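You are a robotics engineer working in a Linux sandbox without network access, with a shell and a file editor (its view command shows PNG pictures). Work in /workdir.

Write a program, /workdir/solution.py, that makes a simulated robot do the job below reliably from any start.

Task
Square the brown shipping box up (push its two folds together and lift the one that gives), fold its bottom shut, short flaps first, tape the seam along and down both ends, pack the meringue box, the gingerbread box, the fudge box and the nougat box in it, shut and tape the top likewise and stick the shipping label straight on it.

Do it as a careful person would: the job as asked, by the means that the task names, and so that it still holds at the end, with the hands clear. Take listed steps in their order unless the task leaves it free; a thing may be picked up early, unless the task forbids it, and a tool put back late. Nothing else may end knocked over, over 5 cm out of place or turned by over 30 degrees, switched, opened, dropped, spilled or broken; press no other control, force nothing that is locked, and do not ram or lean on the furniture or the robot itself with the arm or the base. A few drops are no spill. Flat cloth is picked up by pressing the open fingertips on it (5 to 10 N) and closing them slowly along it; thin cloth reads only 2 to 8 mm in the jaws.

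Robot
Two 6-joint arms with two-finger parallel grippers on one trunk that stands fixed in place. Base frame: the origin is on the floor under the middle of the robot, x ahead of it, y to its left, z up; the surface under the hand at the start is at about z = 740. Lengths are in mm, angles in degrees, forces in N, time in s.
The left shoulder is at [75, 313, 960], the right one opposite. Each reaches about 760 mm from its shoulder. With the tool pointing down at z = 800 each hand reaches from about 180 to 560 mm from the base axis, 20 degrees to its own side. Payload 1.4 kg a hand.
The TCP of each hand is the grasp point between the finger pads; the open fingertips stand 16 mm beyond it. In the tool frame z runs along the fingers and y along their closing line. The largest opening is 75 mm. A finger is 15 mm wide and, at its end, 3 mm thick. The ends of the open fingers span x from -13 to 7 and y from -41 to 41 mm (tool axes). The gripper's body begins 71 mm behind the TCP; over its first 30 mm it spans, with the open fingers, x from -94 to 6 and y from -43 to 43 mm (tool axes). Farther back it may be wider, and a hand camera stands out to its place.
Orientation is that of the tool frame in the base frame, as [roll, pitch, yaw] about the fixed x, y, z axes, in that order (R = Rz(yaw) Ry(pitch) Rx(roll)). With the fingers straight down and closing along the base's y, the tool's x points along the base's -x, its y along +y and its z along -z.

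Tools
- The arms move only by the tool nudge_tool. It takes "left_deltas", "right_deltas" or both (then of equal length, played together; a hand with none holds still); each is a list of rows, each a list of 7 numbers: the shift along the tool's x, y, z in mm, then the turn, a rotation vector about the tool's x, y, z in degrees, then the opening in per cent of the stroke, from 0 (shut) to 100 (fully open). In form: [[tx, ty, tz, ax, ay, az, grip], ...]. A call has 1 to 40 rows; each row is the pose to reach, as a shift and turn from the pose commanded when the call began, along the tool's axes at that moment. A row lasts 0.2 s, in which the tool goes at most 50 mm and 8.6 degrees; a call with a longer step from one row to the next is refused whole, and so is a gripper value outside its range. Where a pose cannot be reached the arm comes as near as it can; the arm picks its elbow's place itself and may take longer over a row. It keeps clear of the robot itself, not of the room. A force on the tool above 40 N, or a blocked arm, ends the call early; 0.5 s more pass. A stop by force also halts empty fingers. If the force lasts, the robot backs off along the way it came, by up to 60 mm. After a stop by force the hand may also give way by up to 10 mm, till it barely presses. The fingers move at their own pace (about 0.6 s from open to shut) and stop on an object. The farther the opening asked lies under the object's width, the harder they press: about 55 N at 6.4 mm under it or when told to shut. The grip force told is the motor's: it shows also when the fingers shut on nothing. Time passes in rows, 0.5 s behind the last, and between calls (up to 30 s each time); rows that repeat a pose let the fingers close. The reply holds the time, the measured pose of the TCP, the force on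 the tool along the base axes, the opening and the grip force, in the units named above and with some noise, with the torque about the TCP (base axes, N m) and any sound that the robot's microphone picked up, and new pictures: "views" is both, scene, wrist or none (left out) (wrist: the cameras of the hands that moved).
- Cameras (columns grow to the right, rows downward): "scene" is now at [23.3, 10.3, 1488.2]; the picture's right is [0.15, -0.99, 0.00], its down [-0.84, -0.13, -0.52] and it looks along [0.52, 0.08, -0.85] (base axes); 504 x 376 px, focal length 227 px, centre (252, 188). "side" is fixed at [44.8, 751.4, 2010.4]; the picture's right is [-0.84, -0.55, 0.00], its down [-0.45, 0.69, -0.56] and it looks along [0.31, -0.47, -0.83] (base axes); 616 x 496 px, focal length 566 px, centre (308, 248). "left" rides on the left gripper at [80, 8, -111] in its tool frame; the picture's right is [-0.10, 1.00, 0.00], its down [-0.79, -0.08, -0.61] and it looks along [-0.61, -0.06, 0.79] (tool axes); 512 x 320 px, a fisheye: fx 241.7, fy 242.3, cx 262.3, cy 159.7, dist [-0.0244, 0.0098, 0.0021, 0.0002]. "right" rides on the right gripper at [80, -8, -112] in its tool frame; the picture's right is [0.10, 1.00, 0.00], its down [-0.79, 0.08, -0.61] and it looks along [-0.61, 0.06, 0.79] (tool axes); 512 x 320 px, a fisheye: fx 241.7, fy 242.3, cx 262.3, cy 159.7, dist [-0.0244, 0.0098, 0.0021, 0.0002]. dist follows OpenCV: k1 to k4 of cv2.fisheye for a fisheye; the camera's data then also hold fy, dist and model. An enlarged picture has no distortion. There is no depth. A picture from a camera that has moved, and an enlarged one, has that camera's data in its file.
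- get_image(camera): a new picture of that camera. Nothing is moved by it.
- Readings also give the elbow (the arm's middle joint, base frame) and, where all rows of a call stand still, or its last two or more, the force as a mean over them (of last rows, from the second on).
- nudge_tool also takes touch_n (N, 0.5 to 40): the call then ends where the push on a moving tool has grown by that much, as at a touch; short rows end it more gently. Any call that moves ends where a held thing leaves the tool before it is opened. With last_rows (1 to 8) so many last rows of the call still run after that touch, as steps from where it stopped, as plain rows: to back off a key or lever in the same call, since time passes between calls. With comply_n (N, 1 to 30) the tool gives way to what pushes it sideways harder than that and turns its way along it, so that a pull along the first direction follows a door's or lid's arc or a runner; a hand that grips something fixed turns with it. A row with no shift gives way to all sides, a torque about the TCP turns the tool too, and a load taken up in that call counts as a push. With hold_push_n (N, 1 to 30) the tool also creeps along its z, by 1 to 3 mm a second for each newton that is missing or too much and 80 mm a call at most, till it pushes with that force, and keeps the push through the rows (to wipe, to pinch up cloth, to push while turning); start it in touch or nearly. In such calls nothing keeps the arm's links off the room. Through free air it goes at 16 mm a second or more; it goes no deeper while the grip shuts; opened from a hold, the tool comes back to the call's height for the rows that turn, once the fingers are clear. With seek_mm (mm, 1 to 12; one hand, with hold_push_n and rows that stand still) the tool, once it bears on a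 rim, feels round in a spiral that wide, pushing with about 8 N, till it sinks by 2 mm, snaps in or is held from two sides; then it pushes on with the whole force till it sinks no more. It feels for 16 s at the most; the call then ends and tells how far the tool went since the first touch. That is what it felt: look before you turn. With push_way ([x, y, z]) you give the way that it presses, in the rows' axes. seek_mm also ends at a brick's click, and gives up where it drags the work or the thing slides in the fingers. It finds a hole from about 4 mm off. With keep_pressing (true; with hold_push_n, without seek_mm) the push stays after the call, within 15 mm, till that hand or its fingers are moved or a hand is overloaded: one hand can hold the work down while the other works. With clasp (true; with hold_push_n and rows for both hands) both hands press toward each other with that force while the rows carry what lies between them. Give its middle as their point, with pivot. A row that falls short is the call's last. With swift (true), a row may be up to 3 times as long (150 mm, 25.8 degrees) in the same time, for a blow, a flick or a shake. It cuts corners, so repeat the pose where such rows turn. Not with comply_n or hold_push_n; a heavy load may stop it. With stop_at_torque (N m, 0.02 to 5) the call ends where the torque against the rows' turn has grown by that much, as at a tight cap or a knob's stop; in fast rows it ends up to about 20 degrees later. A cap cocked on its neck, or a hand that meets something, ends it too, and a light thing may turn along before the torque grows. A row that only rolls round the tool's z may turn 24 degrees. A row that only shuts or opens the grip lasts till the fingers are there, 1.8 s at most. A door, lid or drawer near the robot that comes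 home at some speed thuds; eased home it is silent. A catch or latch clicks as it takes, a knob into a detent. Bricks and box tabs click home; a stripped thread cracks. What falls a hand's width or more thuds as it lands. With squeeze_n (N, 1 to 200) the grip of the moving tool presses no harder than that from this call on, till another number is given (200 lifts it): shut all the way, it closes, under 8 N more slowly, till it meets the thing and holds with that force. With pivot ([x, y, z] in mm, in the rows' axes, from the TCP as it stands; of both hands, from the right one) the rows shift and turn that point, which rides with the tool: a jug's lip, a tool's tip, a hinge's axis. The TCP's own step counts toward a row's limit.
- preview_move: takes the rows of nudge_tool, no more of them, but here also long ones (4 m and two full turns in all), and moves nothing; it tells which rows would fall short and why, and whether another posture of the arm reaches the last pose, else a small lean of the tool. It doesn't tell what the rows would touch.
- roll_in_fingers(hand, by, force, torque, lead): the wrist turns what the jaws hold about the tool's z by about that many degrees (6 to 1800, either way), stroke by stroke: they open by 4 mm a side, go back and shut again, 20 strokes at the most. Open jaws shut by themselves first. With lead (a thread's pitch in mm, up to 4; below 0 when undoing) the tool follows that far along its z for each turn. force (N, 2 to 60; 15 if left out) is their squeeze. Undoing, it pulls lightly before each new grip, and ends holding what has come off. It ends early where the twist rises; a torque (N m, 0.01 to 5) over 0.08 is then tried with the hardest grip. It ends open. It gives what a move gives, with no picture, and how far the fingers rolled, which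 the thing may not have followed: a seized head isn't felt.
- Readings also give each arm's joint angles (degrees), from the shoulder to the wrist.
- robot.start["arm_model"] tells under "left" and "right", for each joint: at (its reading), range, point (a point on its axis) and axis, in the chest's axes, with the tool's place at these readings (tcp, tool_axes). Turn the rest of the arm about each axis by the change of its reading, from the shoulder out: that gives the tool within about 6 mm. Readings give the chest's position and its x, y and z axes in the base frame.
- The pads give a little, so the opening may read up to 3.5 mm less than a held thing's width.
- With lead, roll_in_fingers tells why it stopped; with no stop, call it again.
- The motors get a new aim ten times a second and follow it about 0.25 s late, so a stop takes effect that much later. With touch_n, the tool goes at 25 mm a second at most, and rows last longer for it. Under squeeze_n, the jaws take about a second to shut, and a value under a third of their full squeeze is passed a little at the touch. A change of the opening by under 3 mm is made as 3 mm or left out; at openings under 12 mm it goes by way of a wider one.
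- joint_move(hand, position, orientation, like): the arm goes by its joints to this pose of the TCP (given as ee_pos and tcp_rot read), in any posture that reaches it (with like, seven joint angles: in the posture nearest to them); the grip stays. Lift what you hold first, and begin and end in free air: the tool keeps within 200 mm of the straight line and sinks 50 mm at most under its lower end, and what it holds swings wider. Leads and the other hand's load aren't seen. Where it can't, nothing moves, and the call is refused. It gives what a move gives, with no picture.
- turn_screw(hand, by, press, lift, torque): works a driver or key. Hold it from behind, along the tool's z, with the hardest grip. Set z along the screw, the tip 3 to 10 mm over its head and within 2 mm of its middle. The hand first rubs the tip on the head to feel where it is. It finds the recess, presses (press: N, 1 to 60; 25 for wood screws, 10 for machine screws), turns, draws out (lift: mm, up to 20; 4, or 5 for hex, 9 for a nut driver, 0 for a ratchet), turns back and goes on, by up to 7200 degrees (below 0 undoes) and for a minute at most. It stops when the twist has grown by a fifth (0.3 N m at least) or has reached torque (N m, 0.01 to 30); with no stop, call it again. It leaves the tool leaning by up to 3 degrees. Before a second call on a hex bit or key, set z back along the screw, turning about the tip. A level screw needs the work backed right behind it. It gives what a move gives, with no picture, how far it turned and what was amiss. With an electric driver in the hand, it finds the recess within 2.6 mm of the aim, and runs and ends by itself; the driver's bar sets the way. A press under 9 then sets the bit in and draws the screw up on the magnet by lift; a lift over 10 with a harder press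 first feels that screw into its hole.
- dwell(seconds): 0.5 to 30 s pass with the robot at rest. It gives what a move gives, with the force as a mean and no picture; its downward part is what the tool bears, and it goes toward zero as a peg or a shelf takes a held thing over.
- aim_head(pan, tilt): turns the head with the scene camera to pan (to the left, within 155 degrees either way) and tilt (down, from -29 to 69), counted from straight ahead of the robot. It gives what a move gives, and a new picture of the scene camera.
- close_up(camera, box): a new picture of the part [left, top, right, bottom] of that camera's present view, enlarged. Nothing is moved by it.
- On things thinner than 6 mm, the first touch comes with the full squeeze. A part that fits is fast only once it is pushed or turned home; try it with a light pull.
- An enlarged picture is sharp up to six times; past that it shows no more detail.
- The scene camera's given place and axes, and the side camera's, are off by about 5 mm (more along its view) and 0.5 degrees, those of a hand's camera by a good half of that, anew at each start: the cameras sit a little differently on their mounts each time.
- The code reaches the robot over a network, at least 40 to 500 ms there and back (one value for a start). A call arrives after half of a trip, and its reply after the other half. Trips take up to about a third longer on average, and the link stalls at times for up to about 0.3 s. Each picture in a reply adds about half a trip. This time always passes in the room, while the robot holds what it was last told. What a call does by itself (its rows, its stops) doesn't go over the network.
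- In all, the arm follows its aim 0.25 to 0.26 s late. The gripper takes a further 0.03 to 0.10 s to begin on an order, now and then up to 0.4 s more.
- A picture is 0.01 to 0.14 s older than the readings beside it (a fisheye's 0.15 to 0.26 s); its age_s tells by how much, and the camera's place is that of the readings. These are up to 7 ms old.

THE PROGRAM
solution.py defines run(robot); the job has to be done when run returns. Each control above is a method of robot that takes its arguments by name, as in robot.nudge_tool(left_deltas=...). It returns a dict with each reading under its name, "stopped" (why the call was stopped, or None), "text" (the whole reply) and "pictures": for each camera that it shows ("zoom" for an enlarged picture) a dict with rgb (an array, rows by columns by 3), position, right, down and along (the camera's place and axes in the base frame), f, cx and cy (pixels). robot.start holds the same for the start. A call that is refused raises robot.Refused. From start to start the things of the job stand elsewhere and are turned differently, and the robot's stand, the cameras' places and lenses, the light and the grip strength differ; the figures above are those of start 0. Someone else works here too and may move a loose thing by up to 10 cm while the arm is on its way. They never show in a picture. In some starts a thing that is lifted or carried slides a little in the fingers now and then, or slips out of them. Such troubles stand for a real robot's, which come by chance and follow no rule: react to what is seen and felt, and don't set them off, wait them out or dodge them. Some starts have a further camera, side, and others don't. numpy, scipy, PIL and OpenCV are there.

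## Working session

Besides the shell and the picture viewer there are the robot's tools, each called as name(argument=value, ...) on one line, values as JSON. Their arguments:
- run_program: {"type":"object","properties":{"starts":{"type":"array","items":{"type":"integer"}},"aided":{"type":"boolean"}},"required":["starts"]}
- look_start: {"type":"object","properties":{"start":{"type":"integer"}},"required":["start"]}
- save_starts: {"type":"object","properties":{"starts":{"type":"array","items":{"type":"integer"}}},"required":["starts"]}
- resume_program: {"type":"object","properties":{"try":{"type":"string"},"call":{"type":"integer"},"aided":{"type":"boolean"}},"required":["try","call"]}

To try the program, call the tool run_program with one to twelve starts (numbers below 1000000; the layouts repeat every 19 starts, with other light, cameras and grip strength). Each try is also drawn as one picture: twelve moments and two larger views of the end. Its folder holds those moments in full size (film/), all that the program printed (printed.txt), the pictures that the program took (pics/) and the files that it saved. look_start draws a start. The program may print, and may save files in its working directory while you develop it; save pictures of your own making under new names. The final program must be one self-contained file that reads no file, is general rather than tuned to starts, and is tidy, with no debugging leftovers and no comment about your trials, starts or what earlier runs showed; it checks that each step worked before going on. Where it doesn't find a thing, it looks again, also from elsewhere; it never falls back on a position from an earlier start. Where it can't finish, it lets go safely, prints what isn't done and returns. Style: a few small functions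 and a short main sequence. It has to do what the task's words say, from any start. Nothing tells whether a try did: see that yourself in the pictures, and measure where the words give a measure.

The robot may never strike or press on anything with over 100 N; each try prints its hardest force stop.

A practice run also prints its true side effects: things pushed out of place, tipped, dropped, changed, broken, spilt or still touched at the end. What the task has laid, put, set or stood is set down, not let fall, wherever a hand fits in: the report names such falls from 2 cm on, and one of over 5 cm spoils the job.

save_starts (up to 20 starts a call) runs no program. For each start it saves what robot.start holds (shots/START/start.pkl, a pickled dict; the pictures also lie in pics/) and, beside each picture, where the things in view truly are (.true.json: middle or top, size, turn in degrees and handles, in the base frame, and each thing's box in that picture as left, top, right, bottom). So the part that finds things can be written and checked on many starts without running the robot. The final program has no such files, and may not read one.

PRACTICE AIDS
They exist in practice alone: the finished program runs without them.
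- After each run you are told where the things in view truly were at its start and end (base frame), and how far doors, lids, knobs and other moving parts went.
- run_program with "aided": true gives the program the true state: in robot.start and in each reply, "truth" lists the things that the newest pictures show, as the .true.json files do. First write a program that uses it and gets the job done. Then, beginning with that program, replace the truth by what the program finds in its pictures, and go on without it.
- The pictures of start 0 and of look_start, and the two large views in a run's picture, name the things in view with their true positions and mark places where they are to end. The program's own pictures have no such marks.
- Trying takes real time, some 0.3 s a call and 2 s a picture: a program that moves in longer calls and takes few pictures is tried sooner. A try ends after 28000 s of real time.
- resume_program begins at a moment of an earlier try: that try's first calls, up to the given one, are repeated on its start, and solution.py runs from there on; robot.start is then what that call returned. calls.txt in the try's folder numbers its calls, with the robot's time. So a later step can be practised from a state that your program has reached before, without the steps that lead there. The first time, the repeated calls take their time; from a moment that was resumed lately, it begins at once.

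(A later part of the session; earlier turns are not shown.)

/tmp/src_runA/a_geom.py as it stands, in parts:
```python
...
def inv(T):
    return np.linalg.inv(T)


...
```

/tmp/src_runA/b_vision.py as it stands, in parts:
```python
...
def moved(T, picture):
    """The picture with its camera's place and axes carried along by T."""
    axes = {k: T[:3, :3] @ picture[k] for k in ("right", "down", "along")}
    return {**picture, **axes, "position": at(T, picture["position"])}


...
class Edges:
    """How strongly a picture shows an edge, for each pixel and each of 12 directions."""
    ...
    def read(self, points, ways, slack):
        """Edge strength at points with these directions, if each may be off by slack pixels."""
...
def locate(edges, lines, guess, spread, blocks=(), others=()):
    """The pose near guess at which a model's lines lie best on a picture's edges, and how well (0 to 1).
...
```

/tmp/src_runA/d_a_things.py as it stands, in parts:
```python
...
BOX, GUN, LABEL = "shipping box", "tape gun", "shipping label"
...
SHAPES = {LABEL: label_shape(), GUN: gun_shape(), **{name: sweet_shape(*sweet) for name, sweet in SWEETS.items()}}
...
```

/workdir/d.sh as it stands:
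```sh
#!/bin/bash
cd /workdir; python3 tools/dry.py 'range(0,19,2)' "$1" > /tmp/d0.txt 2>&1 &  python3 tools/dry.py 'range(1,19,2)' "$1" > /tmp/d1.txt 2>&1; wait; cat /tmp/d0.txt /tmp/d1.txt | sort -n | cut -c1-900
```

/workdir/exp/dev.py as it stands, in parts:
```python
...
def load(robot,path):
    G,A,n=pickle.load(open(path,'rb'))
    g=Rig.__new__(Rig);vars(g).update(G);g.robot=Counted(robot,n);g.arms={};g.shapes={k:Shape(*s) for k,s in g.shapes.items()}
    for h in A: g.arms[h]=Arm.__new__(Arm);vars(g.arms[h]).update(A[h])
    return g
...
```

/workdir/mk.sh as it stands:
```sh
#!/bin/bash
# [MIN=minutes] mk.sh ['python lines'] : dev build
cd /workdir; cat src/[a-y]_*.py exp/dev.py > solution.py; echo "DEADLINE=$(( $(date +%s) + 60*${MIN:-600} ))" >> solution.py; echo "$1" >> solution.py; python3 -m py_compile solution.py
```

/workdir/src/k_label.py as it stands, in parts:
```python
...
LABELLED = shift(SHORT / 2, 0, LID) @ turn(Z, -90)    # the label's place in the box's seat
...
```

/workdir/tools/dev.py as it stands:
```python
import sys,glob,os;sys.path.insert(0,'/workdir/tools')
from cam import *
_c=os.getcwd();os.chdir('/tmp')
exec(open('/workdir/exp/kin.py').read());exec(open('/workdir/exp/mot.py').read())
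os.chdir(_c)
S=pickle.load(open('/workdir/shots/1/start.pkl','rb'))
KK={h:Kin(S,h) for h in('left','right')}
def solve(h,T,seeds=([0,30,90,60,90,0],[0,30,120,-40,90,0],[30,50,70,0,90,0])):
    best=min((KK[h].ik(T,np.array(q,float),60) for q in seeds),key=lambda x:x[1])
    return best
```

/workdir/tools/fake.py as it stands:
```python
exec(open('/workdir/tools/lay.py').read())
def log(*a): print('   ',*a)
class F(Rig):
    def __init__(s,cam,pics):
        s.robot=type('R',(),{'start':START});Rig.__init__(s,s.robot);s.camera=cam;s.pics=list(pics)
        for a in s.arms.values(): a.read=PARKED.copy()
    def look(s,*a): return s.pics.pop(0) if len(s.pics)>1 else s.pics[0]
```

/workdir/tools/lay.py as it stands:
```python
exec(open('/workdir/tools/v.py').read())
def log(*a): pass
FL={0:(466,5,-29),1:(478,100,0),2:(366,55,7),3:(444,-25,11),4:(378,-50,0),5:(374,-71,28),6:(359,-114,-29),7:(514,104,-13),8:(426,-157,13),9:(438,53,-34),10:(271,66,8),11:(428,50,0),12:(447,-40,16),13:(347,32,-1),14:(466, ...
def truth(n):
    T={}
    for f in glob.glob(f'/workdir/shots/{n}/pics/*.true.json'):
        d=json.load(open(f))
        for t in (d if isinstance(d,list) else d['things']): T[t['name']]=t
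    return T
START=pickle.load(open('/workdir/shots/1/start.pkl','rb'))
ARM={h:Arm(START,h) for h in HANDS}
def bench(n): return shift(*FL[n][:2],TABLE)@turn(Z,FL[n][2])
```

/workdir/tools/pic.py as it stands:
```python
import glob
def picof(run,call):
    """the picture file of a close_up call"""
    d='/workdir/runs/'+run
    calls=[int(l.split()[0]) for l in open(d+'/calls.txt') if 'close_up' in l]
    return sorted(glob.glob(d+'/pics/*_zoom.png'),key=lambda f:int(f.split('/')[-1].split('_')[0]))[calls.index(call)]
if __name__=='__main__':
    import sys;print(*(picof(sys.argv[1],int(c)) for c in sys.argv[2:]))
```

```bash
cd /workdir; cat > /tmp/v2.py <<'E'
exec(open('/workdir/tools/fake.py').read());exec(open('/workdir/tools/pic.py').read().split("if __name__")[0])
import json,pickle
def lp(f):
    j=json.load(open(f[:-4]+'.json'));j=j.get('camera',j) if isinstance(j.get('camera'),dict) else j
    p={k:np.array(v) if isinstance(v,list) else v for k,v in j.items()};p['rgb']=cv2.imread(f)[:,:,::-1].copy();return p
for run,call in(('111_start25',1404),('111_start18',1295),('111_start29',None)):
    if call is None:
        call=int([l for l in open('/workdir/runs/%s/log.txt'%run) if '== 19' in l][0].split()[4])
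    G,A,n=pickle.load(open('/workdir/runs/%s/ck/19.pkl'%run,'rb'))
    calls=[int(l.split()[0]) for l in open('/workdir/runs/'+run+'/calls.txt') if 'close_up' in l]
    for c in [c for c in calls if call-1<=c<=call+1]:
        p=moved(G['camera_error'],lp(picof(run,c)))
        spot=G['places'][BOX]@LABELLED
        T,fit=locate(Edges(p),SHAPES[LABEL].lines,spot,(25,25,0,0,0,20));print(run,c,fit,(inv(spot)@T)[:3,3])
E
python3 /tmp/v2.py
```

```text
111_start25 1404 0.217863 [-32.4   3.8   0. ]
111_start25 1405 0.27657506 [-6.4  4.   0. ]
111_start18 1295 0.0 [ 3.5 -1.9  0. ]
111_start18 1296 0.31120327 [26.5 20.5  0. ]
111_start29 1395 0.0 [ 3.5 -1.9  0. ]
111_start29 1396 0.34696874 [11.4 21.2  0. ]
```

```bash
cd /workdir; ./mk.sh; (E=8 timeout 400 ./d.sh 'range(3,19)' 2>&1 | tail -40)
```

```text
0 7tape r-easel -32 lift_gun:67; 8put_gu r-easel -34 put_gun:95; 12pack r-easel -0 take_sweet:36; 16tape r-easel -32 lift_gun:67; 17put_gu r-easel -34 put_gun:95 ['0 2 0 0 0', '[470.  53.] 0.0 54 2', '0 2 0 0 0', '0 2 0 0 0']
1  ['0 6 0 0 0', '[455.  76.] 0.0 30 6', '0 6 0 0 0', '0 6 0 0 0']
2 3square r-tap 5 prise:123 ['3square  16', '0 16 0 0 0', '[455.  43.] 0.0 138 16', '0 16 0 0 0', '3square [25, 92, 16] 13']
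3  ['0 0 0 0 0', '[470.  -1.] 0.0 19 0', '0 0 0 0 0', '0 0 0 0 0']
4  ['0 0 3 0 0', '[455. -50.] 0.0 114 3', '0 0 3 0 0', '0 0 3 0 0']
5  ['3square  15', '3 3 2 0 0', '[440. -47.] -8.0 156 14', '3 3 2 0 0']
6 16tape r-limit 0 roll:75 ['3square  24', '2 0 3 7 7', '[440. -78.] -8.0 90 23', '2 0 3 7 7']
7  ['3square  10', '0 2 0 0 27', '[455.  80.] 0.0 64 10', '0 2 0 0 27']
8 7tape r-easel -19 lift_gun:67; 8put_gu r-easel -22 put_gun:95; 16tape r-easel -19 lift_gun:67; 17put_gu r-easel -22 put_gun:95 ['0 0 0 0 0', '[455. -97.] 0.0 52 0', '0 0 0 0 0', '0 0 0 0 0']
9  ['0 0 0 0 0', '[455.  77.] 0.0 77 0', '0 0 0 0 0', '0 0 0 0 0']
10  ['0 3 0 0 0', '[455.  42.] 0.0 190 3', '0 3 0 0 0', '0 3 0 0 0', '13pack [78, -20, 0] 12']
11  ['0 0 0 0 0', '[455.  62.] 0.0 39 0', '0 0 0 0 0', '0 0 0 0 0']
12  ['0 0 0 0 0', '[455. -40.] 0.0 30 0', '0 0 0 0 0', '0 0 0 0 0']
13  ['3square  19', '0 9 0 0 32', '[455.  -4.] 0.0 153 18', '0 9 0 0 32']
14  ['1 0 0 0 0', '[455.   3.] -8.0 16 1', '1 0 0 0 0', '1 0 0 0 0']
15 3square l-gin 6 erect:167 ['3square  10', '0 0 9 0 0', '[455.  62.] 0.0 38 9', '0 0 9 0 0']
16  ['0 0 0 0 0', '[455. -55.] 0.0 26 0', '0 0 0 0 0', '0 0 0 0 0']
17 7tape r-easel -66 lift_gun:67; 8put_gu r-easel -69 put_gun:95; 16tape r-easel -66 lift_gun:67; 17put_gu r-easel -69 put_gun:95 ['0 2 0 2 6', '[470. -22.] 0.0 23 6', '0 2 0 2 6', '0 2 0 0 0']
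18  ['0 3 0 0 0', '[455.  38.] 0.0 113 3', '0 3 0 0 0', '0 3 0 0 0']
```

```bash
cd /workdir; MIN=78 ./mk.sh; rm -rf /tmp/src_runB; cp -r src /tmp/src_runB
```

```text
(no output)
```

run_program(starts=[40,42,43,45,47,51,52,54,55,38,50,53], aided=true)

```text
start 40: the program ran to its end; ended at 2375 s after 1259 calls; force stops 0; side effects: none; picture: runs/113_start40/film.png
truly, at the start (base frame, mm): meringue box middle [299.0, 331.0, 761.0], turned 21.0 degrees; brown shipping box inside top [312.0, 129.0, 823.0], turned -83.0 degrees; gingerbread box middle [307.0, 452.0, 757.0], turned -174.0 degrees; fudge box middle [294.0, -393.0, 755.0], turned -6.0 degrees; nougat box middle [421.0, -422.0, 754.0], turned -126.0 degrees; shipping label middle [443.0, 361.0, 815.0], turned -109.0 degrees; brown shipping box left bottom flap middle [266.0, 154.0, 748.0], turned to 0.0 degrees (shut 90.0, open 0.0); brown shipping box left wall middle [352.0, 164.0, 748.0], turned to 2.0 degrees (shut 90.0, open 0.0); label feeder middle [467.0, 353.0, 777.0], turned -109.0 degrees; brown shipping box front bottom flap middle [265.0, 124.0, 742.0], turned to 0.0 degrees (shut 90.0, open 0.0); red tape gun middle [415.0, -233.0, 769.0], turned -13.0 degrees; short toadstool stem middle [348.0, -620.0, 777.0], turned -90.0 degrees; brown shipping box left top flap middle [439.0, 174.0, 748.0], turned to 0.0 degrees (shut 90.0, open 0.0); chocolate fir middle [448.0, -620.0, 795.0], turned -90.0 degrees; brown shipping box front top flap middle [447.0, 145.0, 742.0], turned to 0.0 degrees (shut 90.0, open 0.0); tall toadstool stem middle [398.0, -670.0, 788.0], turned -90.0 degrees
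truly, at the end (base frame, mm): brown shipping box middle [399.0, -83.0, 792.0], turned 156.0 degrees; meringue box middle [487.0, 8.0, 768.0], turned -26.0 degrees; brown shipping box inside top [432.0, -8.0, 748.0], turned 156.0 degrees; gingerbread box middle [452.0, -55.0, 764.0], turned 157.0 degrees; fudge box middle [365.0, -18.0, 762.0], turned 155.0 degrees; nougat box middle [392.0, 55.0, 761.0], turned -24.0 degrees; shipping label middle [448.0, 31.0, 845.0], turned -113.0 degrees; short toadstool stem middle [348.0, -620.0, 777.0], turned -90.0 degrees; chocolate fir middle [448.0, -620.0, 795.0], turned -90.0 degrees; tall toadstool stem middle [398.0, -670.0, 788.0], turned -90.0 degrees; label feeder middle [467.0, 353.0, 777.0], turned -109.0 degrees; chocolate fir middle [448.0, -670.0, 795.0], turned -90.0 degrees; short toadstool stem middle [348.0, -720.0, 777.0], turned -90.0 degrees; cake pillar middle [498.0, -620.0, 801.0], turned -90.0 degrees; cake pillar middle [498.0, -670.0, 801.0], turned -90.0 degrees; drying block middle [423.0, -695.0, 754.0], turned -90.0 degrees
truly, parts that move: brown shipping box left bottom flap turns from 90 (shut) to 0 (open) degrees: 0 at the start, 0 to 133.5 on the way, 89.7 at the end; brown shipping box left wall turns from 90 (shut) to 0 (open) degrees: 2 at the start, 2 to 135 on the way, 88.4 at the end; brown shipping box front bottom flap turns from 90 (shut) to 0 (open) degrees: 0 at the start, -3.6 to 90.3 on the way, 90 at the end; brown shipping box left top flap turns from 90 (shut) to 0 (open) degrees: 0 at the start, -1.5 to 127.2 on the way, 89.8 at the end; brown shipping box front top flap turns from 90 (shut) to 0 (open) degrees: 0 at the start, -0.9 to 90.3 on the way, 89.9 at the end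; brown shipping box back top flap turns from 90 (shut) to 0 (open) degrees: 0 at the start, -1.4 to 90.3 on the way, 90.1 at the end; brown shipping box back wall turns from 90 (shut) to 0 (open) degrees: 178 at the start, 45 to 178 on the way, 91.6 at the end; brown shipping box right top flap turns from 90 (shut) to 0 (open) degrees: -0 at the start, -2.7 to 132.9 on the way, 89.8 at the end

start 42: the program ran to its end; ended at 2701 s after 1235 calls; force stops 0; side effects: none; picture: runs/113_start42/film.png
truly, at the start (base frame, mm): brown shipping box middle [378.0, 30.0, 742.0], turned -90.0 degrees; meringue box middle [373.0, 403.0, 761.0], turned 19.0 degrees; brown shipping box inside top [333.0, 30.0, 823.0], turned -90.0 degrees; gingerbread box middle [250.0, 234.0, 757.0], turned 72.0 degrees; fudge box middle [271.0, -542.0, 755.0], turned 149.0 degrees; nougat box middle [382.0, -527.0, 754.0], turned -5.0 degrees; shipping label middle [483.0, 250.0, 815.0], turned -90.0 degrees; brown shipping box left wall middle [378.0, 60.0, 748.0], turned to 2.0 degrees (shut 90.0, open 0.0); label feeder middle [509.0, 250.0, 777.0], turned -90.0 degrees; brown shipping box left bottom flap middle [291.0, 60.0, 748.0], turned to 0.0 degrees (shut 90.0, open 0.0); brown shipping box left top flap middle [465.0, 60.0, 748.0], turned to 0.0 degrees (shut 90.0, open 0.0); brown shipping box front bottom flap middle [287.0, 30.0, 742.0], turned to 0.0 degrees (shut 90.0, open 0.0); brown shipping box front top flap middle [469.0, 30.0, 742.0], turned to 0.0 degrees (shut 90.0, open 0.0); red tape gun middle [386.0, -354.0, 769.0], turned -2.0 degrees; short toadstool stem middle [348.0, -720.0, 777.0], turned -90.0 degrees; chocolate fir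 middle [448.0, -720.0, 795.0], turned -90.0 degrees
truly, at the end (base frame, mm): brown shipping box middle [403.0, -83.0, 792.0], turned 157.0 degrees; meringue box middle [496.0, 2.0, 768.0], turned -25.0 degrees; brown shipping box inside top [435.0, -8.0, 748.0], turned 157.0 degrees; gingerbread box middle [468.0, -61.0, 764.0], turned 157.0 degrees; fudge box middle [374.0, -20.0, 762.0], turned -24.0 degrees; nougat box middle [402.0, 51.0, 761.0], turned 156.0 degrees; shipping label middle [454.0, 32.0, 845.0], turned -114.0 degrees; red tape gun middle [395.0, -355.0, 769.0], turned -2.0 degrees; short toadstool stem middle [348.0, -720.0, 777.0], turned -90.0 degrees; chocolate fir middle [448.0, -720.0, 795.0], turned -90.0 degrees; tall toadstool stem middle [398.0, -770.0, 788.0], turned -90.0 degrees; cake pillar middle [498.0, -720.0, 801.0], turned -90.0 degrees; label feeder middle [509.0, 250.0, 777.0], turned -90.0 degrees; chocolate fir middle [448.0, -770.0, 795.0], turned -90.0 degrees; short toadstool stem middle [348.0, -820.0, 777.0], turned -90.0 degrees; cake pillar middle [498.0, -770.0, 801.0], turned -90.0 degrees
truly, parts that move: brown shipping box left wall turns from 90 (shut) to 0 (open) degrees: 2 at the start, 2 to 135 on the way, 89.3 at the end; brown shipping box left bottom flap turns from 90 (shut) to 0 (open) degrees: 0 at the start, 0 to 133.7 on the way, 89.7 at the end; brown shipping box left top flap turns from 90 (shut) to 0 (open) degrees: 0 at the start, -1.3 to 127.3 on the way, 89.9 at the end; brown shipping box front bottom flap turns from 90 (shut) to 0 (open) degrees: 0 at the start, -0.7 to 90.3 on the way, 90 at the end; brown shipping box front top flap turns from 90 (shut) to 0 (open) degrees: 0 at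 the start, -2.1 to 90.3 on the way, 89.9 at the end; brown shipping box right bottom flap turns from 90 (shut) to 0 (open) degrees: -0 at the start, -0 to 130 on the way, 89.7 at the end; brown shipping box back top flap turns from 90 (shut) to 0 (open) degrees: 0 at the start, -0.8 to 90.3 on the way, 90.2 at the end; brown shipping box back wall turns from 90 (shut) to 0 (open) degrees: 178 at the start, 45 to 178 on the way, 90.7 at the end

start 43: the program ran to its end; ended at 2533 s after 1283 calls; force stops 0; side effects: none; picture: runs/113_start43/film.png
truly, at the start (base frame, mm): brown shipping box middle [336.0, 0.0, 742.0], turned -62.0 degrees; meringue box middle [342.0, 211.0, 761.0], turned 19.0 degrees; brown shipping box inside top [297.0, -21.0, 823.0], turned -62.0 degrees; gingerbread box middle [320.0, 326.0, 757.0], turned 142.0 degrees; fudge box middle [308.0, -590.0, 755.0], turned -82.0 degrees; nougat box middle [519.0, -469.0, 754.0], turned -56.0 degrees; shipping label middle [543.0, 224.0, 815.0], turned -112.0 degrees; brown shipping box left wall middle [322.0, 27.0, 748.0], turned to 2.0 degrees (shut 90.0, open 0.0); brown shipping box left top flap middle [399.0, 68.0, 748.0], turned to 0.0 degrees (shut 90.0, open 0.0); brown shipping box front top flap middle [417.0, 43.0, 742.0], turned to 0.0 degrees (shut 90.0, open 0.0); brown shipping box left bottom flap middle [245.0, -14.0, 748.0], turned to 0.0 degrees (shut 90.0, open 0.0); short toadstool stem middle [348.0, -720.0, 777.0], turned -90.0 degrees; brown shipping box front bottom flap middle [255.0, -43.0, 742.0], turned to 0.0 degrees (shut 90.0, open 0.0); chocolate fir middle [448.0, -720.0, 795.0], turned -90.0 degrees; tall toadstool stem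 middle [398.0, -770.0, 788.0], turned -90.0 degrees; cake pillar middle [498.0, -720.0, 801.0], turned -90.0 degrees
truly, at the end (base frame, mm): brown shipping box middle [404.0, -89.0, 792.0], turned 154.0 degrees; meringue box middle [495.0, -4.0, 768.0], turned -28.0 degrees; brown shipping box inside top [440.0, -16.0, 748.0], turned 154.0 degrees; gingerbread box middle [463.0, -64.0, 764.0], turned 152.0 degrees; fudge box middle [370.0, -17.0, 762.0], turned 154.0 degrees; nougat box middle [416.0, 44.0, 761.0], turned 153.0 degrees; shipping label middle [455.0, 24.0, 845.0], turned -115.0 degrees; short toadstool stem middle [348.0, -720.0, 777.0], turned -90.0 degrees; red tape gun middle [451.0, -310.0, 769.0], turned 5.0 degrees; chocolate fir middle [448.0, -720.0, 795.0], turned -90.0 degrees; tall toadstool stem middle [398.0, -770.0, 788.0], turned -90.0 degrees; cake pillar middle [498.0, -720.0, 801.0], turned -90.0 degrees; chocolate fir middle [448.0, -770.0, 795.0], turned -90.0 degrees; short toadstool stem middle [348.0, -820.0, 777.0], turned -90.0 degrees; cake pillar middle [498.0, -770.0, 801.0], turned -90.0 degrees; drying block middle [423.0, -795.0, 754.0], turned -90.0 degrees
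truly, parts that move: brown shipping box left wall turns from 90 (shut) to 0 (open) degrees: 2 at the start, 2 to 135 on the way, 87.6 at the end; brown shipping box left top flap turns from 90 (shut) to 0 (open) degrees: 0 at the start, -1 to 127.3 on the way, 89.9 at the end; brown shipping box front top flap turns from 90 (shut) to 0 (open) degrees: 0 at the start, -0.8 to 90.3 on the way, 89.8 at the end; brown shipping box left bottom flap turns from 90 (shut) to 0 (open) degrees: 0 at the start, 0 to 132.3 on the way, 89.7 at the end; brown shipping box front bottom flap turns from 90 (shut) to 0 (open) degrees: 0 at the start, -1.6 to 90.3 on the way, 90 at the end; brown shipping box right bottom flap turns from 90 (shut) to 0 (open) degrees: -0 at the start, -0 to 130.4 on the way, 89.7 at the end; brown shipping box back bottom flap turns from 90 (shut) to 0 (open) degrees: 0 at the start, -2 to 90.3 on the way, 90 at the end; brown shipping box back top flap turns from 90 (shut) to 0 (open) degrees: 0 at the start, -1.5 to 90.3 on the way, 90.2 at the end

start 45: the program ran to its end; ended at 2643 s after 1325 calls; force stops 6, the hardest at 44 N; side effects: none; picture: runs/113_start45/film.png
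truly, at the start (base frame, mm): meringue box middle [358.0, 310.0, 761.0], turned -98.0 degrees; brown shipping box inside top [488.0, 192.0, 823.0], turned -102.0 degrees; gingerbread box middle [444.0, 474.0, 757.0], turned 68.0 degrees; fudge box middle [325.0, -419.0, 755.0], turned 121.0 degrees; nougat box middle [454.0, -434.0, 754.0], turned 166.0 degrees; shipping label middle [564.0, 388.0, 815.0], turned -98.0 degrees; brown shipping box left bottom flap middle [453.0, 231.0, 748.0], turned to 0.0 degrees (shut 90.0, open 0.0); brown shipping box front bottom flap middle [442.0, 202.0, 742.0], turned to 0.0 degrees (shut 90.0, open 0.0); short toadstool stem middle [398.0, -620.0, 777.0], turned -90.0 degrees; label feeder middle [590.0, 384.0, 777.0], turned -98.0 degrees; brown shipping box left wall middle [538.0, 212.0, 748.0], turned to 2.0 degrees (shut 90.0, open 0.0); chocolate fir middle [498.0, -620.0, 795.0], turned -90.0 degrees; tall toadstool stem middle [448.0, -670.0, 788.0], turned -90.0 degrees; red tape gun middle [470.0, -204.0, 769.0], turned 18.0 degrees; brown shipping box back bottom flap middle [408.0, 46.0, 751.0], turned to 0.0 degrees (shut 90.0, open 0.0); brown shipping box left top flap middle [623.0, 193.0, 748.0], turned to 0.0 degrees (shut 90.0, open 0.0)
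truly, at the end (base frame, mm): brown shipping box middle [331.0, 24.0, 792.0], turned 106.0 degrees; meringue box middle [456.0, 12.0, 768.0], turned 105.0 degrees; brown shipping box inside top [410.0, 47.0, 748.0], turned 106.0 degrees; gingerbread box middle [389.0, -9.0, 764.0], turned -75.0 degrees; fudge box middle [355.0, 100.0, 762.0], turned -75.0 degrees; nougat box middle [432.0, 116.0, 761.0], turned -74.0 degrees; shipping label middle [564.0, 388.0, 815.0], turned -98.0 degrees; short toadstool stem middle [398.0, -620.0, 777.0], turned -90.0 degrees; tall toadstool stem middle [448.0, -670.0, 788.0], turned -90.0 degrees; chocolate fir middle [498.0, -620.0, 795.0], turned -90.0 degrees; short toadstool stem middle [398.0, -720.0, 777.0], turned -90.0 degrees; brown shipping box right top flap middle [379.0, 154.0, 880.0], turned to 1.4 degrees (shut 90.0, open 0.0); chocolate fir middle [498.0, -670.0, 795.0], turned -90.0 degrees; cake pillar middle [548.0, -620.0, 801.0], turned -90.0 degrees; drying block middle [473.0, -695.0, 754.0], turned -90.0 degrees; chocolate fir middle [498.0, -720.0, 795.0], turned -90.0 degrees
truly, parts that move: brown shipping box left bottom flap turns from 90 (shut) to 0 (open) degrees: 0 at the start, -0.5 to 134.5 on the way, 89.7 at the end; brown shipping box front bottom flap turns from 90 (shut) to 0 (open) degrees: 0 at the start, -2 to 90.3 on the way, 90 at the end; brown shipping box left wall turns from 90 (shut) to 0 (open) degrees: 2 at the start, 2 to 135 on the way, 89.4 at the end; brown shipping box back bottom flap turns from 90 (shut) to 0 (open) degrees: 0 at the start, -2.1 to 90.3 on the way, 90 at the end; brown shipping box left top flap turns from 90 (shut) to 0 (open) degrees: 0 at the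 start, -0.4 to 2.3 on the way, 1.5 at the end; brown shipping box back wall turns from 90 (shut) to 0 (open) degrees: 178 at the start, 45 to 178 on the way, 90.6 at the end; brown shipping box right bottom flap turns from 90 (shut) to 0 (open) degrees: -0 at the start, -0 to 129.5 on the way, 89.7 at the end; brown shipping box right wall turns from 90 (shut) to 0 (open) degrees: 2 at the start, 2 to 135 on the way, 89.4 at the end
Stopped, because stopped in row 4 (left hand): the force on the tool passed its limit at 43 N (the readings are from after the stop); the commanded pose is now the measured one. Not done: fold the top's short flaps; fold the top's long flaps; tape the top; put the tape gun back; stick the label on

start 47: the program ran to its end; ended at 2578 s after 1227 calls; force stops 0; side effects: none; picture: runs/113_start47/film.png
truly, at the start (base frame, mm): brown shipping box middle [482.0, 119.0, 742.0], turned -124.0 degrees; meringue box middle [348.0, 360.0, 761.0], turned 153.0 degrees; brown shipping box inside top [445.0, 144.0, 823.0], turned -124.0 degrees; gingerbread box middle [450.0, 482.0, 757.0], turned -101.0 degrees; fudge box middle [316.0, -409.0, 755.0], turned -31.0 degrees; nougat box middle [451.0, -369.0, 754.0], turned 155.0 degrees; shipping label middle [647.0, 377.0, 815.0], turned -62.0 degrees; short toadstool stem middle [398.0, -570.0, 777.0], turned -90.0 degrees; brown shipping box left bottom flap middle [426.0, 193.0, 748.0], turned to 0.0 degrees (shut 90.0, open 0.0); brown shipping box front bottom flap middle [406.0, 170.0, 742.0], turned to 0.0 degrees (shut 90.0, open 0.0); chocolate fir middle [498.0, -570.0, 795.0], turned -90.0 degrees; tall toadstool stem middle [448.0, -620.0,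 788.0], turned -90.0 degrees; short toadstool stem middle [398.0, -670.0, 777.0], turned -90.0 degrees; brown shipping box back bottom flap middle [317.0, 37.0, 751.0], turned to 0.0 degrees (shut 90.0, open 0.0); chocolate fir middle [498.0, -620.0, 795.0], turned -90.0 degrees; cake pillar middle [548.0, -570.0, 801.0], turned -90.0 degrees
truly, at the end (base frame, mm): brown shipping box middle [406.0, -89.0, 792.0], turned 154.0 degrees; meringue box middle [501.0, -5.0, 768.0], turned 153.0 degrees; brown shipping box inside top [441.0, -16.0, 748.0], turned 154.0 degrees; gingerbread box middle [468.0, -66.0, 764.0], turned 151.0 degrees; fudge box middle [374.0, -21.0, 762.0], turned 156.0 degrees; nougat box middle [401.0, 47.0, 761.0], turned -25.0 degrees; shipping label middle [647.0, 377.0, 815.0], turned -62.0 degrees; short toadstool stem middle [398.0, -570.0, 777.0], turned -90.0 degrees; tall toadstool stem middle [448.0, -620.0, 788.0], turned -90.0 degrees; short toadstool stem middle [398.0, -670.0, 777.0], turned -90.0 degrees; chocolate fir middle [498.0, -570.0, 795.0], turned -90.0 degrees; chocolate fir middle [498.0, -620.0, 795.0], turned -90.0 degrees; cake pillar middle [548.0, -570.0, 801.0], turned -90.0 degrees; drying block middle [473.0, -645.0, 754.0], turned -90.0 degrees; chocolate fir middle [498.0, -670.0, 795.0], turned -90.0 degrees; cake pillar middle [548.0, -620.0, 801.0], turned -90.0 degrees
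truly, parts that move: brown shipping box left bottom flap turns from 90 (shut) to 0 (open) degrees: 0 at the start, 0 to 134.1 on the way, 89.7 at the end; brown shipping box front bottom flap turns from 90 (shut) to 0 (open) degrees: 0 at the start, -0.8 to 90.3 on the way, 90 at the end; brown shipping box back bottom flap turns from 90 (shut) to 0 (open) degrees: 0 at the start, -1.9 to 90.3 on the way, 90 at the end; brown shipping box left wall turns from 90 (shut) to 0 (open) degrees: 2 at the start, 2 to 135 on the way, 87.8 at the end; brown shipping box back wall turns from 90 (shut) to 0 (open) degrees: 178 at the start, 45 to 178 on the way, 92.2 at the end; brown shipping box front top flap turns from 90 (shut) to 0 (open) degrees: 0 at the start, -1.9 to 90.3 on the way, 90 at the end; brown shipping box left top flap turns from 90 (shut) to 0 (open) degrees: 0 at the start, -1.5 to 127.2 on the way, 90 at the end; brown shipping box right wall turns from 90 (shut) to 0 (open) degrees: 2 at the start, 2 to 135 on the way, 87.8 at the end
Stopped, because an arm can't get there. Not done: stick the label on

start 51: the program ran to its end; ended at 1558 s after 827 calls; force stops 0; side effects: none; picture: runs/113_start51/film.png
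truly, at the start (base frame, mm): meringue box middle [358.0, 338.0, 761.0], turned 76.0 degrees; brown shipping box inside top [303.0, 113.0, 823.0], turned -91.0 degrees; gingerbread box middle [322.0, 454.0, 757.0], turned -146.0 degrees; fudge box middle [290.0, -468.0, 755.0], turned -82.0 degrees; nougat box middle [532.0, -180.0, 754.0], turned -141.0 degrees; shipping label middle [483.0, 300.0, 815.0], turned -90.0 degrees; brown shipping box left wall middle [348.0, 142.0, 748.0], turned to 2.0 degrees (shut 90.0, open 0.0); brown shipping box left bottom flap middle [261.0, 144.0, 748.0], turned to 0.0 degrees (shut 90.0, open 0.0); red tape gun middle [386.0, -304.0, 769.0], turned -2.0 degrees; brown shipping box front bottom flap middle [256.0, 114.0, 742.0], turned to 0.0 degrees (shut 90.0, open 0.0); brown shipping box left top flap middle [435.0, 141.0, 748.0], turned to 0.0 degrees (shut 90.0, open 0.0); label feeder middle [509.0, 300.0, 777.0], turned -90.0 degrees; brown shipping box front top flap middle [439.0, 111.0, 742.0], turned to 0.0 degrees (shut 90.0, open 0.0); short toadstool stem middle [348.0, -670.0, 777.0], turned -90.0 degrees; brown shipping box back wall middle [345.0, -48.0, 751.0], turned to 178.0 degrees (shut 90.0, open 0.0); chocolate fir middle [448.0, -670.0, 795.0], turned -90.0 degrees
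truly, at the end (base frame, mm): brown shipping box middle [323.0, -28.0, 792.0], turned 104.0 degrees; meringue box middle [452.0, -52.0, 769.0], turned -75.0 degrees; brown shipping box inside top [403.0, -9.0, 748.0], turned 104.0 degrees; gingerbread box middle [377.0, -63.0, 764.0], turned 102.0 degrees; fudge box middle [358.0, 48.0, 762.0], turned 102.0 degrees; nougat box middle [556.0, -213.0, 754.0], turned -179.0 degrees; shipping label middle [483.0, 300.0, 815.0], turned -90.0 degrees; short toadstool stem middle [348.0, -670.0, 777.0], turned -90.0 degrees; red tape gun middle [391.0, -299.0, 769.0], turned -1.0 degrees; chocolate fir middle [448.0, -670.0, 795.0], turned -90.0 degrees; tall toadstool stem middle [398.0, -720.0, 788.0], turned -90.0 degrees; cake pillar middle [498.0, -670.0, 801.0], turned -90.0 degrees; chocolate fir middle [448.0, -720.0, 795.0], turned -90.0 degrees; short toadstool stem middle [348.0, -770.0, 777.0], turned -90.0 degrees; label feeder middle [509.0, 300.0, 777.0], turned -90.0 degrees; cake pillar middle [498.0, -720.0, 801.0], turned -90.0 degrees
truly, parts that move: brown shipping box left wall turns from 90 (shut) to 0 (open) degrees: 2 at the start, 2 to 135 on the way, 87.6 at the end; brown shipping box left bottom flap turns from 90 (shut) to 0 (open) degrees: 0 at the start, -0.7 to 134.4 on the way, 89.7 at the end; brown shipping box front bottom flap turns from 90 (shut) to 0 (open) degrees: 0 at the start, -0.4 to 90.3 on the way, 89.8 at the end; brown shipping box left top flap turns from 90 (shut) to 0 (open) degrees: 0 at the start, -0.5 to 0.2 on the way, -0.5 at the end; brown shipping box front top flap turns from 90 (shut) to 0 (open) degrees: 0 at the start, -1.5 to 6.5 on the way, 1.1 at the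 end; brown shipping box back wall turns from 90 (shut) to 0 (open) degrees: 178 at the start, 45 to 178 on the way, 92.4 at the end; brown shipping box back top flap turns from 90 (shut) to 0 (open) degrees: 0 at the start, -2.7 to 5.2 on the way, -0.3 at the end; brown shipping box right top flap turns from 90 (shut) to 0 (open) degrees: -0 at the start, -2.1 to 1.3 on the way, -1.5 at the end
Stopped, because an arm can't get there. Not done: pack the nougat box; fold the top's short flaps; fold the top's long flaps; tape the top; put the tape gun back; stick the label on

start 52: the program ran to its end; ended at 2415 s after 1277 calls; force stops 0; side effects: none; picture: runs/113_start52/film.png
truly, at the start (base frame, mm): brown shipping box middle [443.0, 66.0, 742.0], turned -73.0 degrees; meringue box middle [365.0, 276.0, 761.0], turned 91.0 degrees; brown shipping box inside top [400.0, 54.0, 823.0], turned -73.0 degrees; gingerbread box middle [338.0, 400.0, 757.0], turned 29.0 degrees; fudge box middle [324.0, -403.0, 755.0], turned 34.0 degrees; nougat box middle [556.0, -466.0, 754.0], turned -89.0 degrees; shipping label middle [528.0, 296.0, 815.0], turned -108.0 degrees; brown shipping box left bottom flap middle [351.0, 70.0, 748.0], turned to 0.0 degrees (shut 90.0, open 0.0); brown shipping box left wall middle [435.0, 95.0, 748.0], turned to 2.0 degrees (shut 90.0, open 0.0); brown shipping box front bottom flap middle [356.0, 40.0, 742.0], turned to 0.0 degrees (shut 90.0, open 0.0); brown shipping box left top flap middle [518.0, 120.0, 748.0], turned to 0.0 degrees (shut 90.0, open 0.0); label feeder middle [553.0, 288.0, 777.0], turned -108.0 degrees; brown shipping box front top flap middle [531.0, 92.0, 742.0], turned to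 0.0 degrees (shut 90.0, open 0.0); short toadstool stem middle [398.0, -670.0, 777.0], turned -90.0 degrees; red tape gun middle [475.0, -263.0, 769.0], turned 3.0 degrees; chocolate fir middle [498.0, -670.0, 795.0], turned -90.0 degrees
truly, at the end (base frame, mm): brown shipping box middle [406.0, -85.0, 792.0], turned 154.0 degrees; meringue box middle [502.0, -1.0, 768.0], turned 154.0 degrees; brown shipping box inside top [441.0, -12.0, 748.0], turned 154.0 degrees; gingerbread box middle [472.0, -67.0, 764.0], turned -25.0 degrees; fudge box middle [364.0, -15.0, 762.0], turned 155.0 degrees; nougat box middle [405.0, 49.0, 761.0], turned 156.0 degrees; shipping label middle [460.0, 27.0, 845.0], turned -116.0 degrees; short toadstool stem middle [398.0, -670.0, 777.0], turned -90.0 degrees; chocolate fir middle [498.0, -670.0, 795.0], turned -90.0 degrees; tall toadstool stem middle [448.0, -720.0, 788.0], turned -90.0 degrees; short toadstool stem middle [398.0, -770.0, 777.0], turned -90.0 degrees; chocolate fir middle [498.0, -720.0, 795.0], turned -90.0 degrees; cake pillar middle [548.0, -670.0, 801.0], turned -90.0 degrees; red tape gun middle [476.0, -262.0, 769.0], turned 3.0 degrees; drying block middle [473.0, -745.0, 754.0], turned -90.0 degrees; label feeder middle [553.0, 288.0, 777.0], turned -108.0 degrees
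truly, parts that move: brown shipping box left bottom flap turns from 90 (shut) to 0 (open) degrees: 0 at the start, 0 to 134.9 on the way, 89.7 at the end; brown shipping box left wall turns from 90 (shut) to 0 (open) degrees: 2 at the start, 2 to 135 on the way, 87.6 at the end; brown shipping box front bottom flap turns from 90 (shut) to 0 (open) degrees: 0 at the start, -3.7 to 90.3 on the way, 90 at the end; brown shipping box left top flap turns from 90 (shut) to 0 (open) degrees: 0 at the start, -1.5 to 127.2 on the way, 89.8 at the end; brown shipping box front top flap turns from 90 (shut) to 0 (open) degrees: 0 at the start, -1.2 to 90.3 on the way, 89.9 at the end; brown shipping box back wall turns from 90 (shut) to 0 (open) degrees: 178 at the start, 45 to 178 on the way, 92.4 at the end; brown shipping box back top flap turns from 90 (shut) to 0 (open) degrees: 0 at the start, -0.3 to 90.3 on the way, 90.1 at the end; brown shipping box back bottom flap turns from 90 (shut) to 0 (open) degrees: 0 at the start, -2.8 to 90.3 on the way, 90 at the end

start 54: the program ran to its end; ended at 2784 s after 1289 calls; force stops 0; side effects: none; picture: runs/113_start54/film.png
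truly, at the start (base frame, mm): brown shipping box middle [492.0, 49.0, 742.0], turned -94.0 degrees; meringue box middle [357.0, 404.0, 761.0], turned 170.0 degrees; brown shipping box inside top [447.0, 52.0, 823.0], turned -94.0 degrees; gingerbread box middle [291.0, 232.0, 757.0], turned 1.0 degrees; fudge box middle [309.0, -509.0, 755.0], turned -80.0 degrees; nougat box middle [460.0, -495.0, 754.0], turned 96.0 degrees; shipping label middle [483.0, 250.0, 815.0], turned -90.0 degrees; red tape gun middle [386.0, -354.0, 769.0], turned -2.0 degrees; brown shipping box left bottom flap middle [407.0, 85.0, 748.0], turned to 0.0 degrees (shut 90.0, open 0.0); brown shipping box front bottom flap middle [401.0, 56.0, 742.0], turned to 0.0 degrees (shut 90.0, open 0.0); label feeder middle [509.0, 250.0, 777.0], turned -90.0 degrees; short toadstool stem middle [348.0, -720.0, 777.0], turned -90.0 degrees; brown shipping box left wall middle [494.0, 79.0, 748.0], turned to 2.0 degrees (shut 90.0, open 0.0); chocolate fir middle [448.0, -720.0, 795.0], turned -90.0 degrees; brown shipping box back bottom flap middle [389.0, -104.0, 751.0], turned to 0.0 degrees (shut 90.0, open 0.0); tall toadstool stem middle [398.0, -770.0, 788.0], turned -90.0 degrees
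truly, at the end (base frame, mm): brown shipping box middle [403.0, -97.0, 792.0], turned 151.0 degrees; meringue box middle [507.0, -20.0, 768.0], turned 152.0 degrees; brown shipping box inside top [442.0, -26.0, 748.0], turned 151.0 degrees; gingerbread box middle [468.0, -80.0, 764.0], turned -26.0 degrees; fudge box middle [383.0, -37.0, 762.0], turned 152.0 degrees; nougat box middle [418.0, 32.0, 761.0], turned -27.0 degrees; shipping label middle [461.0, 13.0, 846.0], turned -118.0 degrees; red tape gun middle [399.0, -357.0, 769.0], turned -1.0 degrees; short toadstool stem middle [348.0, -720.0, 777.0], turned -90.0 degrees; chocolate fir middle [448.0, -720.0, 795.0], turned -90.0 degrees; tall toadstool stem middle [398.0, -770.0, 788.0], turned -90.0 degrees; cake pillar middle [498.0, -720.0, 801.0], turned -90.0 degrees; label feeder middle [509.0, 250.0, 777.0], turned -90.0 degrees; chocolate fir middle [448.0, -770.0, 795.0], turned -90.0 degrees; short toadstool stem middle [348.0, -820.0, 777.0], turned -90.0 degrees; cake pillar middle [498.0, -770.0, 801.0], turned -90.0 degrees
truly, parts that move: brown shipping box left bottom flap turns from 90 (shut) to 0 (open) degrees: 0 at the start, 0 to 132.4 on the way, 89.7 at the end; brown shipping box front bottom flap turns from 90 (shut) to 0 (open) degrees: 0 at the start, -4.6 to 90.3 on the way, 90 at the end; brown shipping box left wall turns from 90 (shut) to 0 (open) degrees: 2 at the start, 2 to 135 on the way, 89.3 at the end; brown shipping box back bottom flap turns from 90 (shut) to 0 (open) degrees: 0 at the start, -2.1 to 90.3 on the way, 90 at the end; brown shipping box left top flap turns from 90 (shut) to 0 (open) degrees: 0 at the start, -1.5 to 127.2 on the way, 89.8 at the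 end; brown shipping box front top flap turns from 90 (shut) to 0 (open) degrees: 0 at the start, -1.1 to 90.3 on the way, 89.8 at the end; brown shipping box back wall turns from 90 (shut) to 0 (open) degrees: 178 at the start, 45 to 178 on the way, 90.7 at the end; brown shipping box right bottom flap turns from 90 (shut) to 0 (open) degrees: -0 at the start, -0 to 128.9 on the way, 89.7 at the end

start 55: the program ran to its end; ended at 1151 s after 450 calls; force stops 0; side effects: order gun on the floor; picture: runs/113_start55/film.png
truly, at the start (base frame, mm): brown shipping box middle [447.0, 18.0, 742.0], turned -74.0 degrees; meringue box middle [383.0, 218.0, 761.0], turned 115.0 degrees; brown shipping box inside top [404.0, 6.0, 823.0], turned -74.0 degrees; gingerbread box middle [445.0, 365.0, 757.0], turned -175.0 degrees; fudge box middle [447.0, -463.0, 755.0], turned -12.0 degrees; nougat box middle [394.0, -558.0, 754.0], turned -71.0 degrees; shipping label middle [609.0, 227.0, 815.0], turned -103.0 degrees; brown shipping box back bottom flap middle [403.0, -160.0, 751.0], turned to 0.0 degrees (shut 90.0, open 0.0); brown shipping box right bottom flap middle [415.0, -188.0, 745.0], turned to -0.0 degrees (shut 90.0, open 0.0); brown shipping box back wall middle [491.0, -135.0, 751.0], turned to 178.0 degrees (shut 90.0, open 0.0); brown shipping box right wall middle [500.0, -164.0, 745.0], turned to 2.0 degrees (shut 90.0, open 0.0); brown shipping box front bottom flap middle [359.0, -7.0, 742.0], turned to 0.0 degrees (shut 90.0, open 0.0); brown shipping box left bottom flap middle [355.0, 23.0, 748.0], turned to 0.0 degrees (shut 90.0, open 0.0); brown shipping box back top flap middle [579.0, -110.0, 751.0], turned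 to 0.0 degrees (shut 90.0, open 0.0); brown shipping box right top flap middle [584.0, -140.0, 745.0], turned to -0.0 degrees (shut 90.0, open 0.0); brown shipping box left wall middle [439.0, 47.0, 748.0], turned to 2.0 degrees (shut 90.0, open 0.0)
truly, at the end (base frame, mm): brown shipping box middle [385.0, -118.0, 871.0], turned -30.0 degrees; meringue box middle [383.0, 218.0, 761.0], turned 115.0 degrees; brown shipping box inside top [426.0, -47.0, 916.0], turned -30.0 degrees; gingerbread box middle [446.0, 344.0, 757.0], turned 158.0 degrees; fudge box middle [447.0, -463.0, 755.0], turned -12.0 degrees; nougat box middle [394.0, -558.0, 754.0], turned -71.0 degrees; shipping label middle [609.0, 227.0, 815.0], turned -103.0 degrees; short toadstool stem middle [448.0, -720.0, 777.0], turned -90.0 degrees; brown shipping box front bottom flap middle [399.0, -93.0, 951.0], turned to 44.0 degrees (shut 90.0, open 0.0); chocolate fir middle [548.0, -720.0, 795.0], turned -90.0 degrees; tall toadstool stem middle [498.0, -770.0, 788.0], turned -90.0 degrees; brown shipping box front top flap middle [386.0, -117.0, 780.0], turned to 1.4 degrees (shut 90.0, open 0.0)
truly, parts that move: brown shipping box back bottom flap turns from 90 (shut) to 0 (open) degrees: 0 at the start, -2.2 to 90.3 on the way, 53.2 at the end; brown shipping box right bottom flap turns from 90 (shut) to 0 (open) degrees: -0 at the start, -0 to 131.3 on the way, 88.8 at the end; brown shipping box back wall turns from 90 (shut) to 0 (open) degrees: 178 at the start, 45 to 178 on the way, 92 at the end; brown shipping box right wall turns from 90 (shut) to 0 (open) degrees: 2 at the start, 2 to 135 on the way, 88 at the end; brown shipping box front bottom flap turns from 90 (shut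) to 0 (open) degrees: 0 at the start, -0.2 to 76 on the way, 44 at the end; brown shipping box left bottom flap turns from 90 (shut) to 0 (open) degrees: 0 at the start, 0 to 134.5 on the way, 88.5 at the end; brown shipping box back top flap turns from 90 (shut) to 0 (open) degrees: 0 at the start, -1.8 to 2.8 on the way, 0.9 at the end; brown shipping box right top flap turns from 90 (shut) to 0 (open) degrees: -0 at the start, -0 to -0 on the way, -0 at the end
Stopped, because something is in the way of the left hand. Not done: tape the bottom; put the tape gun back; turn the box over; pack the meringue box; pack the gingerbread box; pack the fudge box; pack the nougat box; fold the top's short flaps; fold the top's long flaps; tape the top; put the tape gun back; stick the label on

start 38: the program ran to its end; ended at 2339 s after 1279 calls; force stops 0; side effects: none; picture: runs/113_start38/film.png
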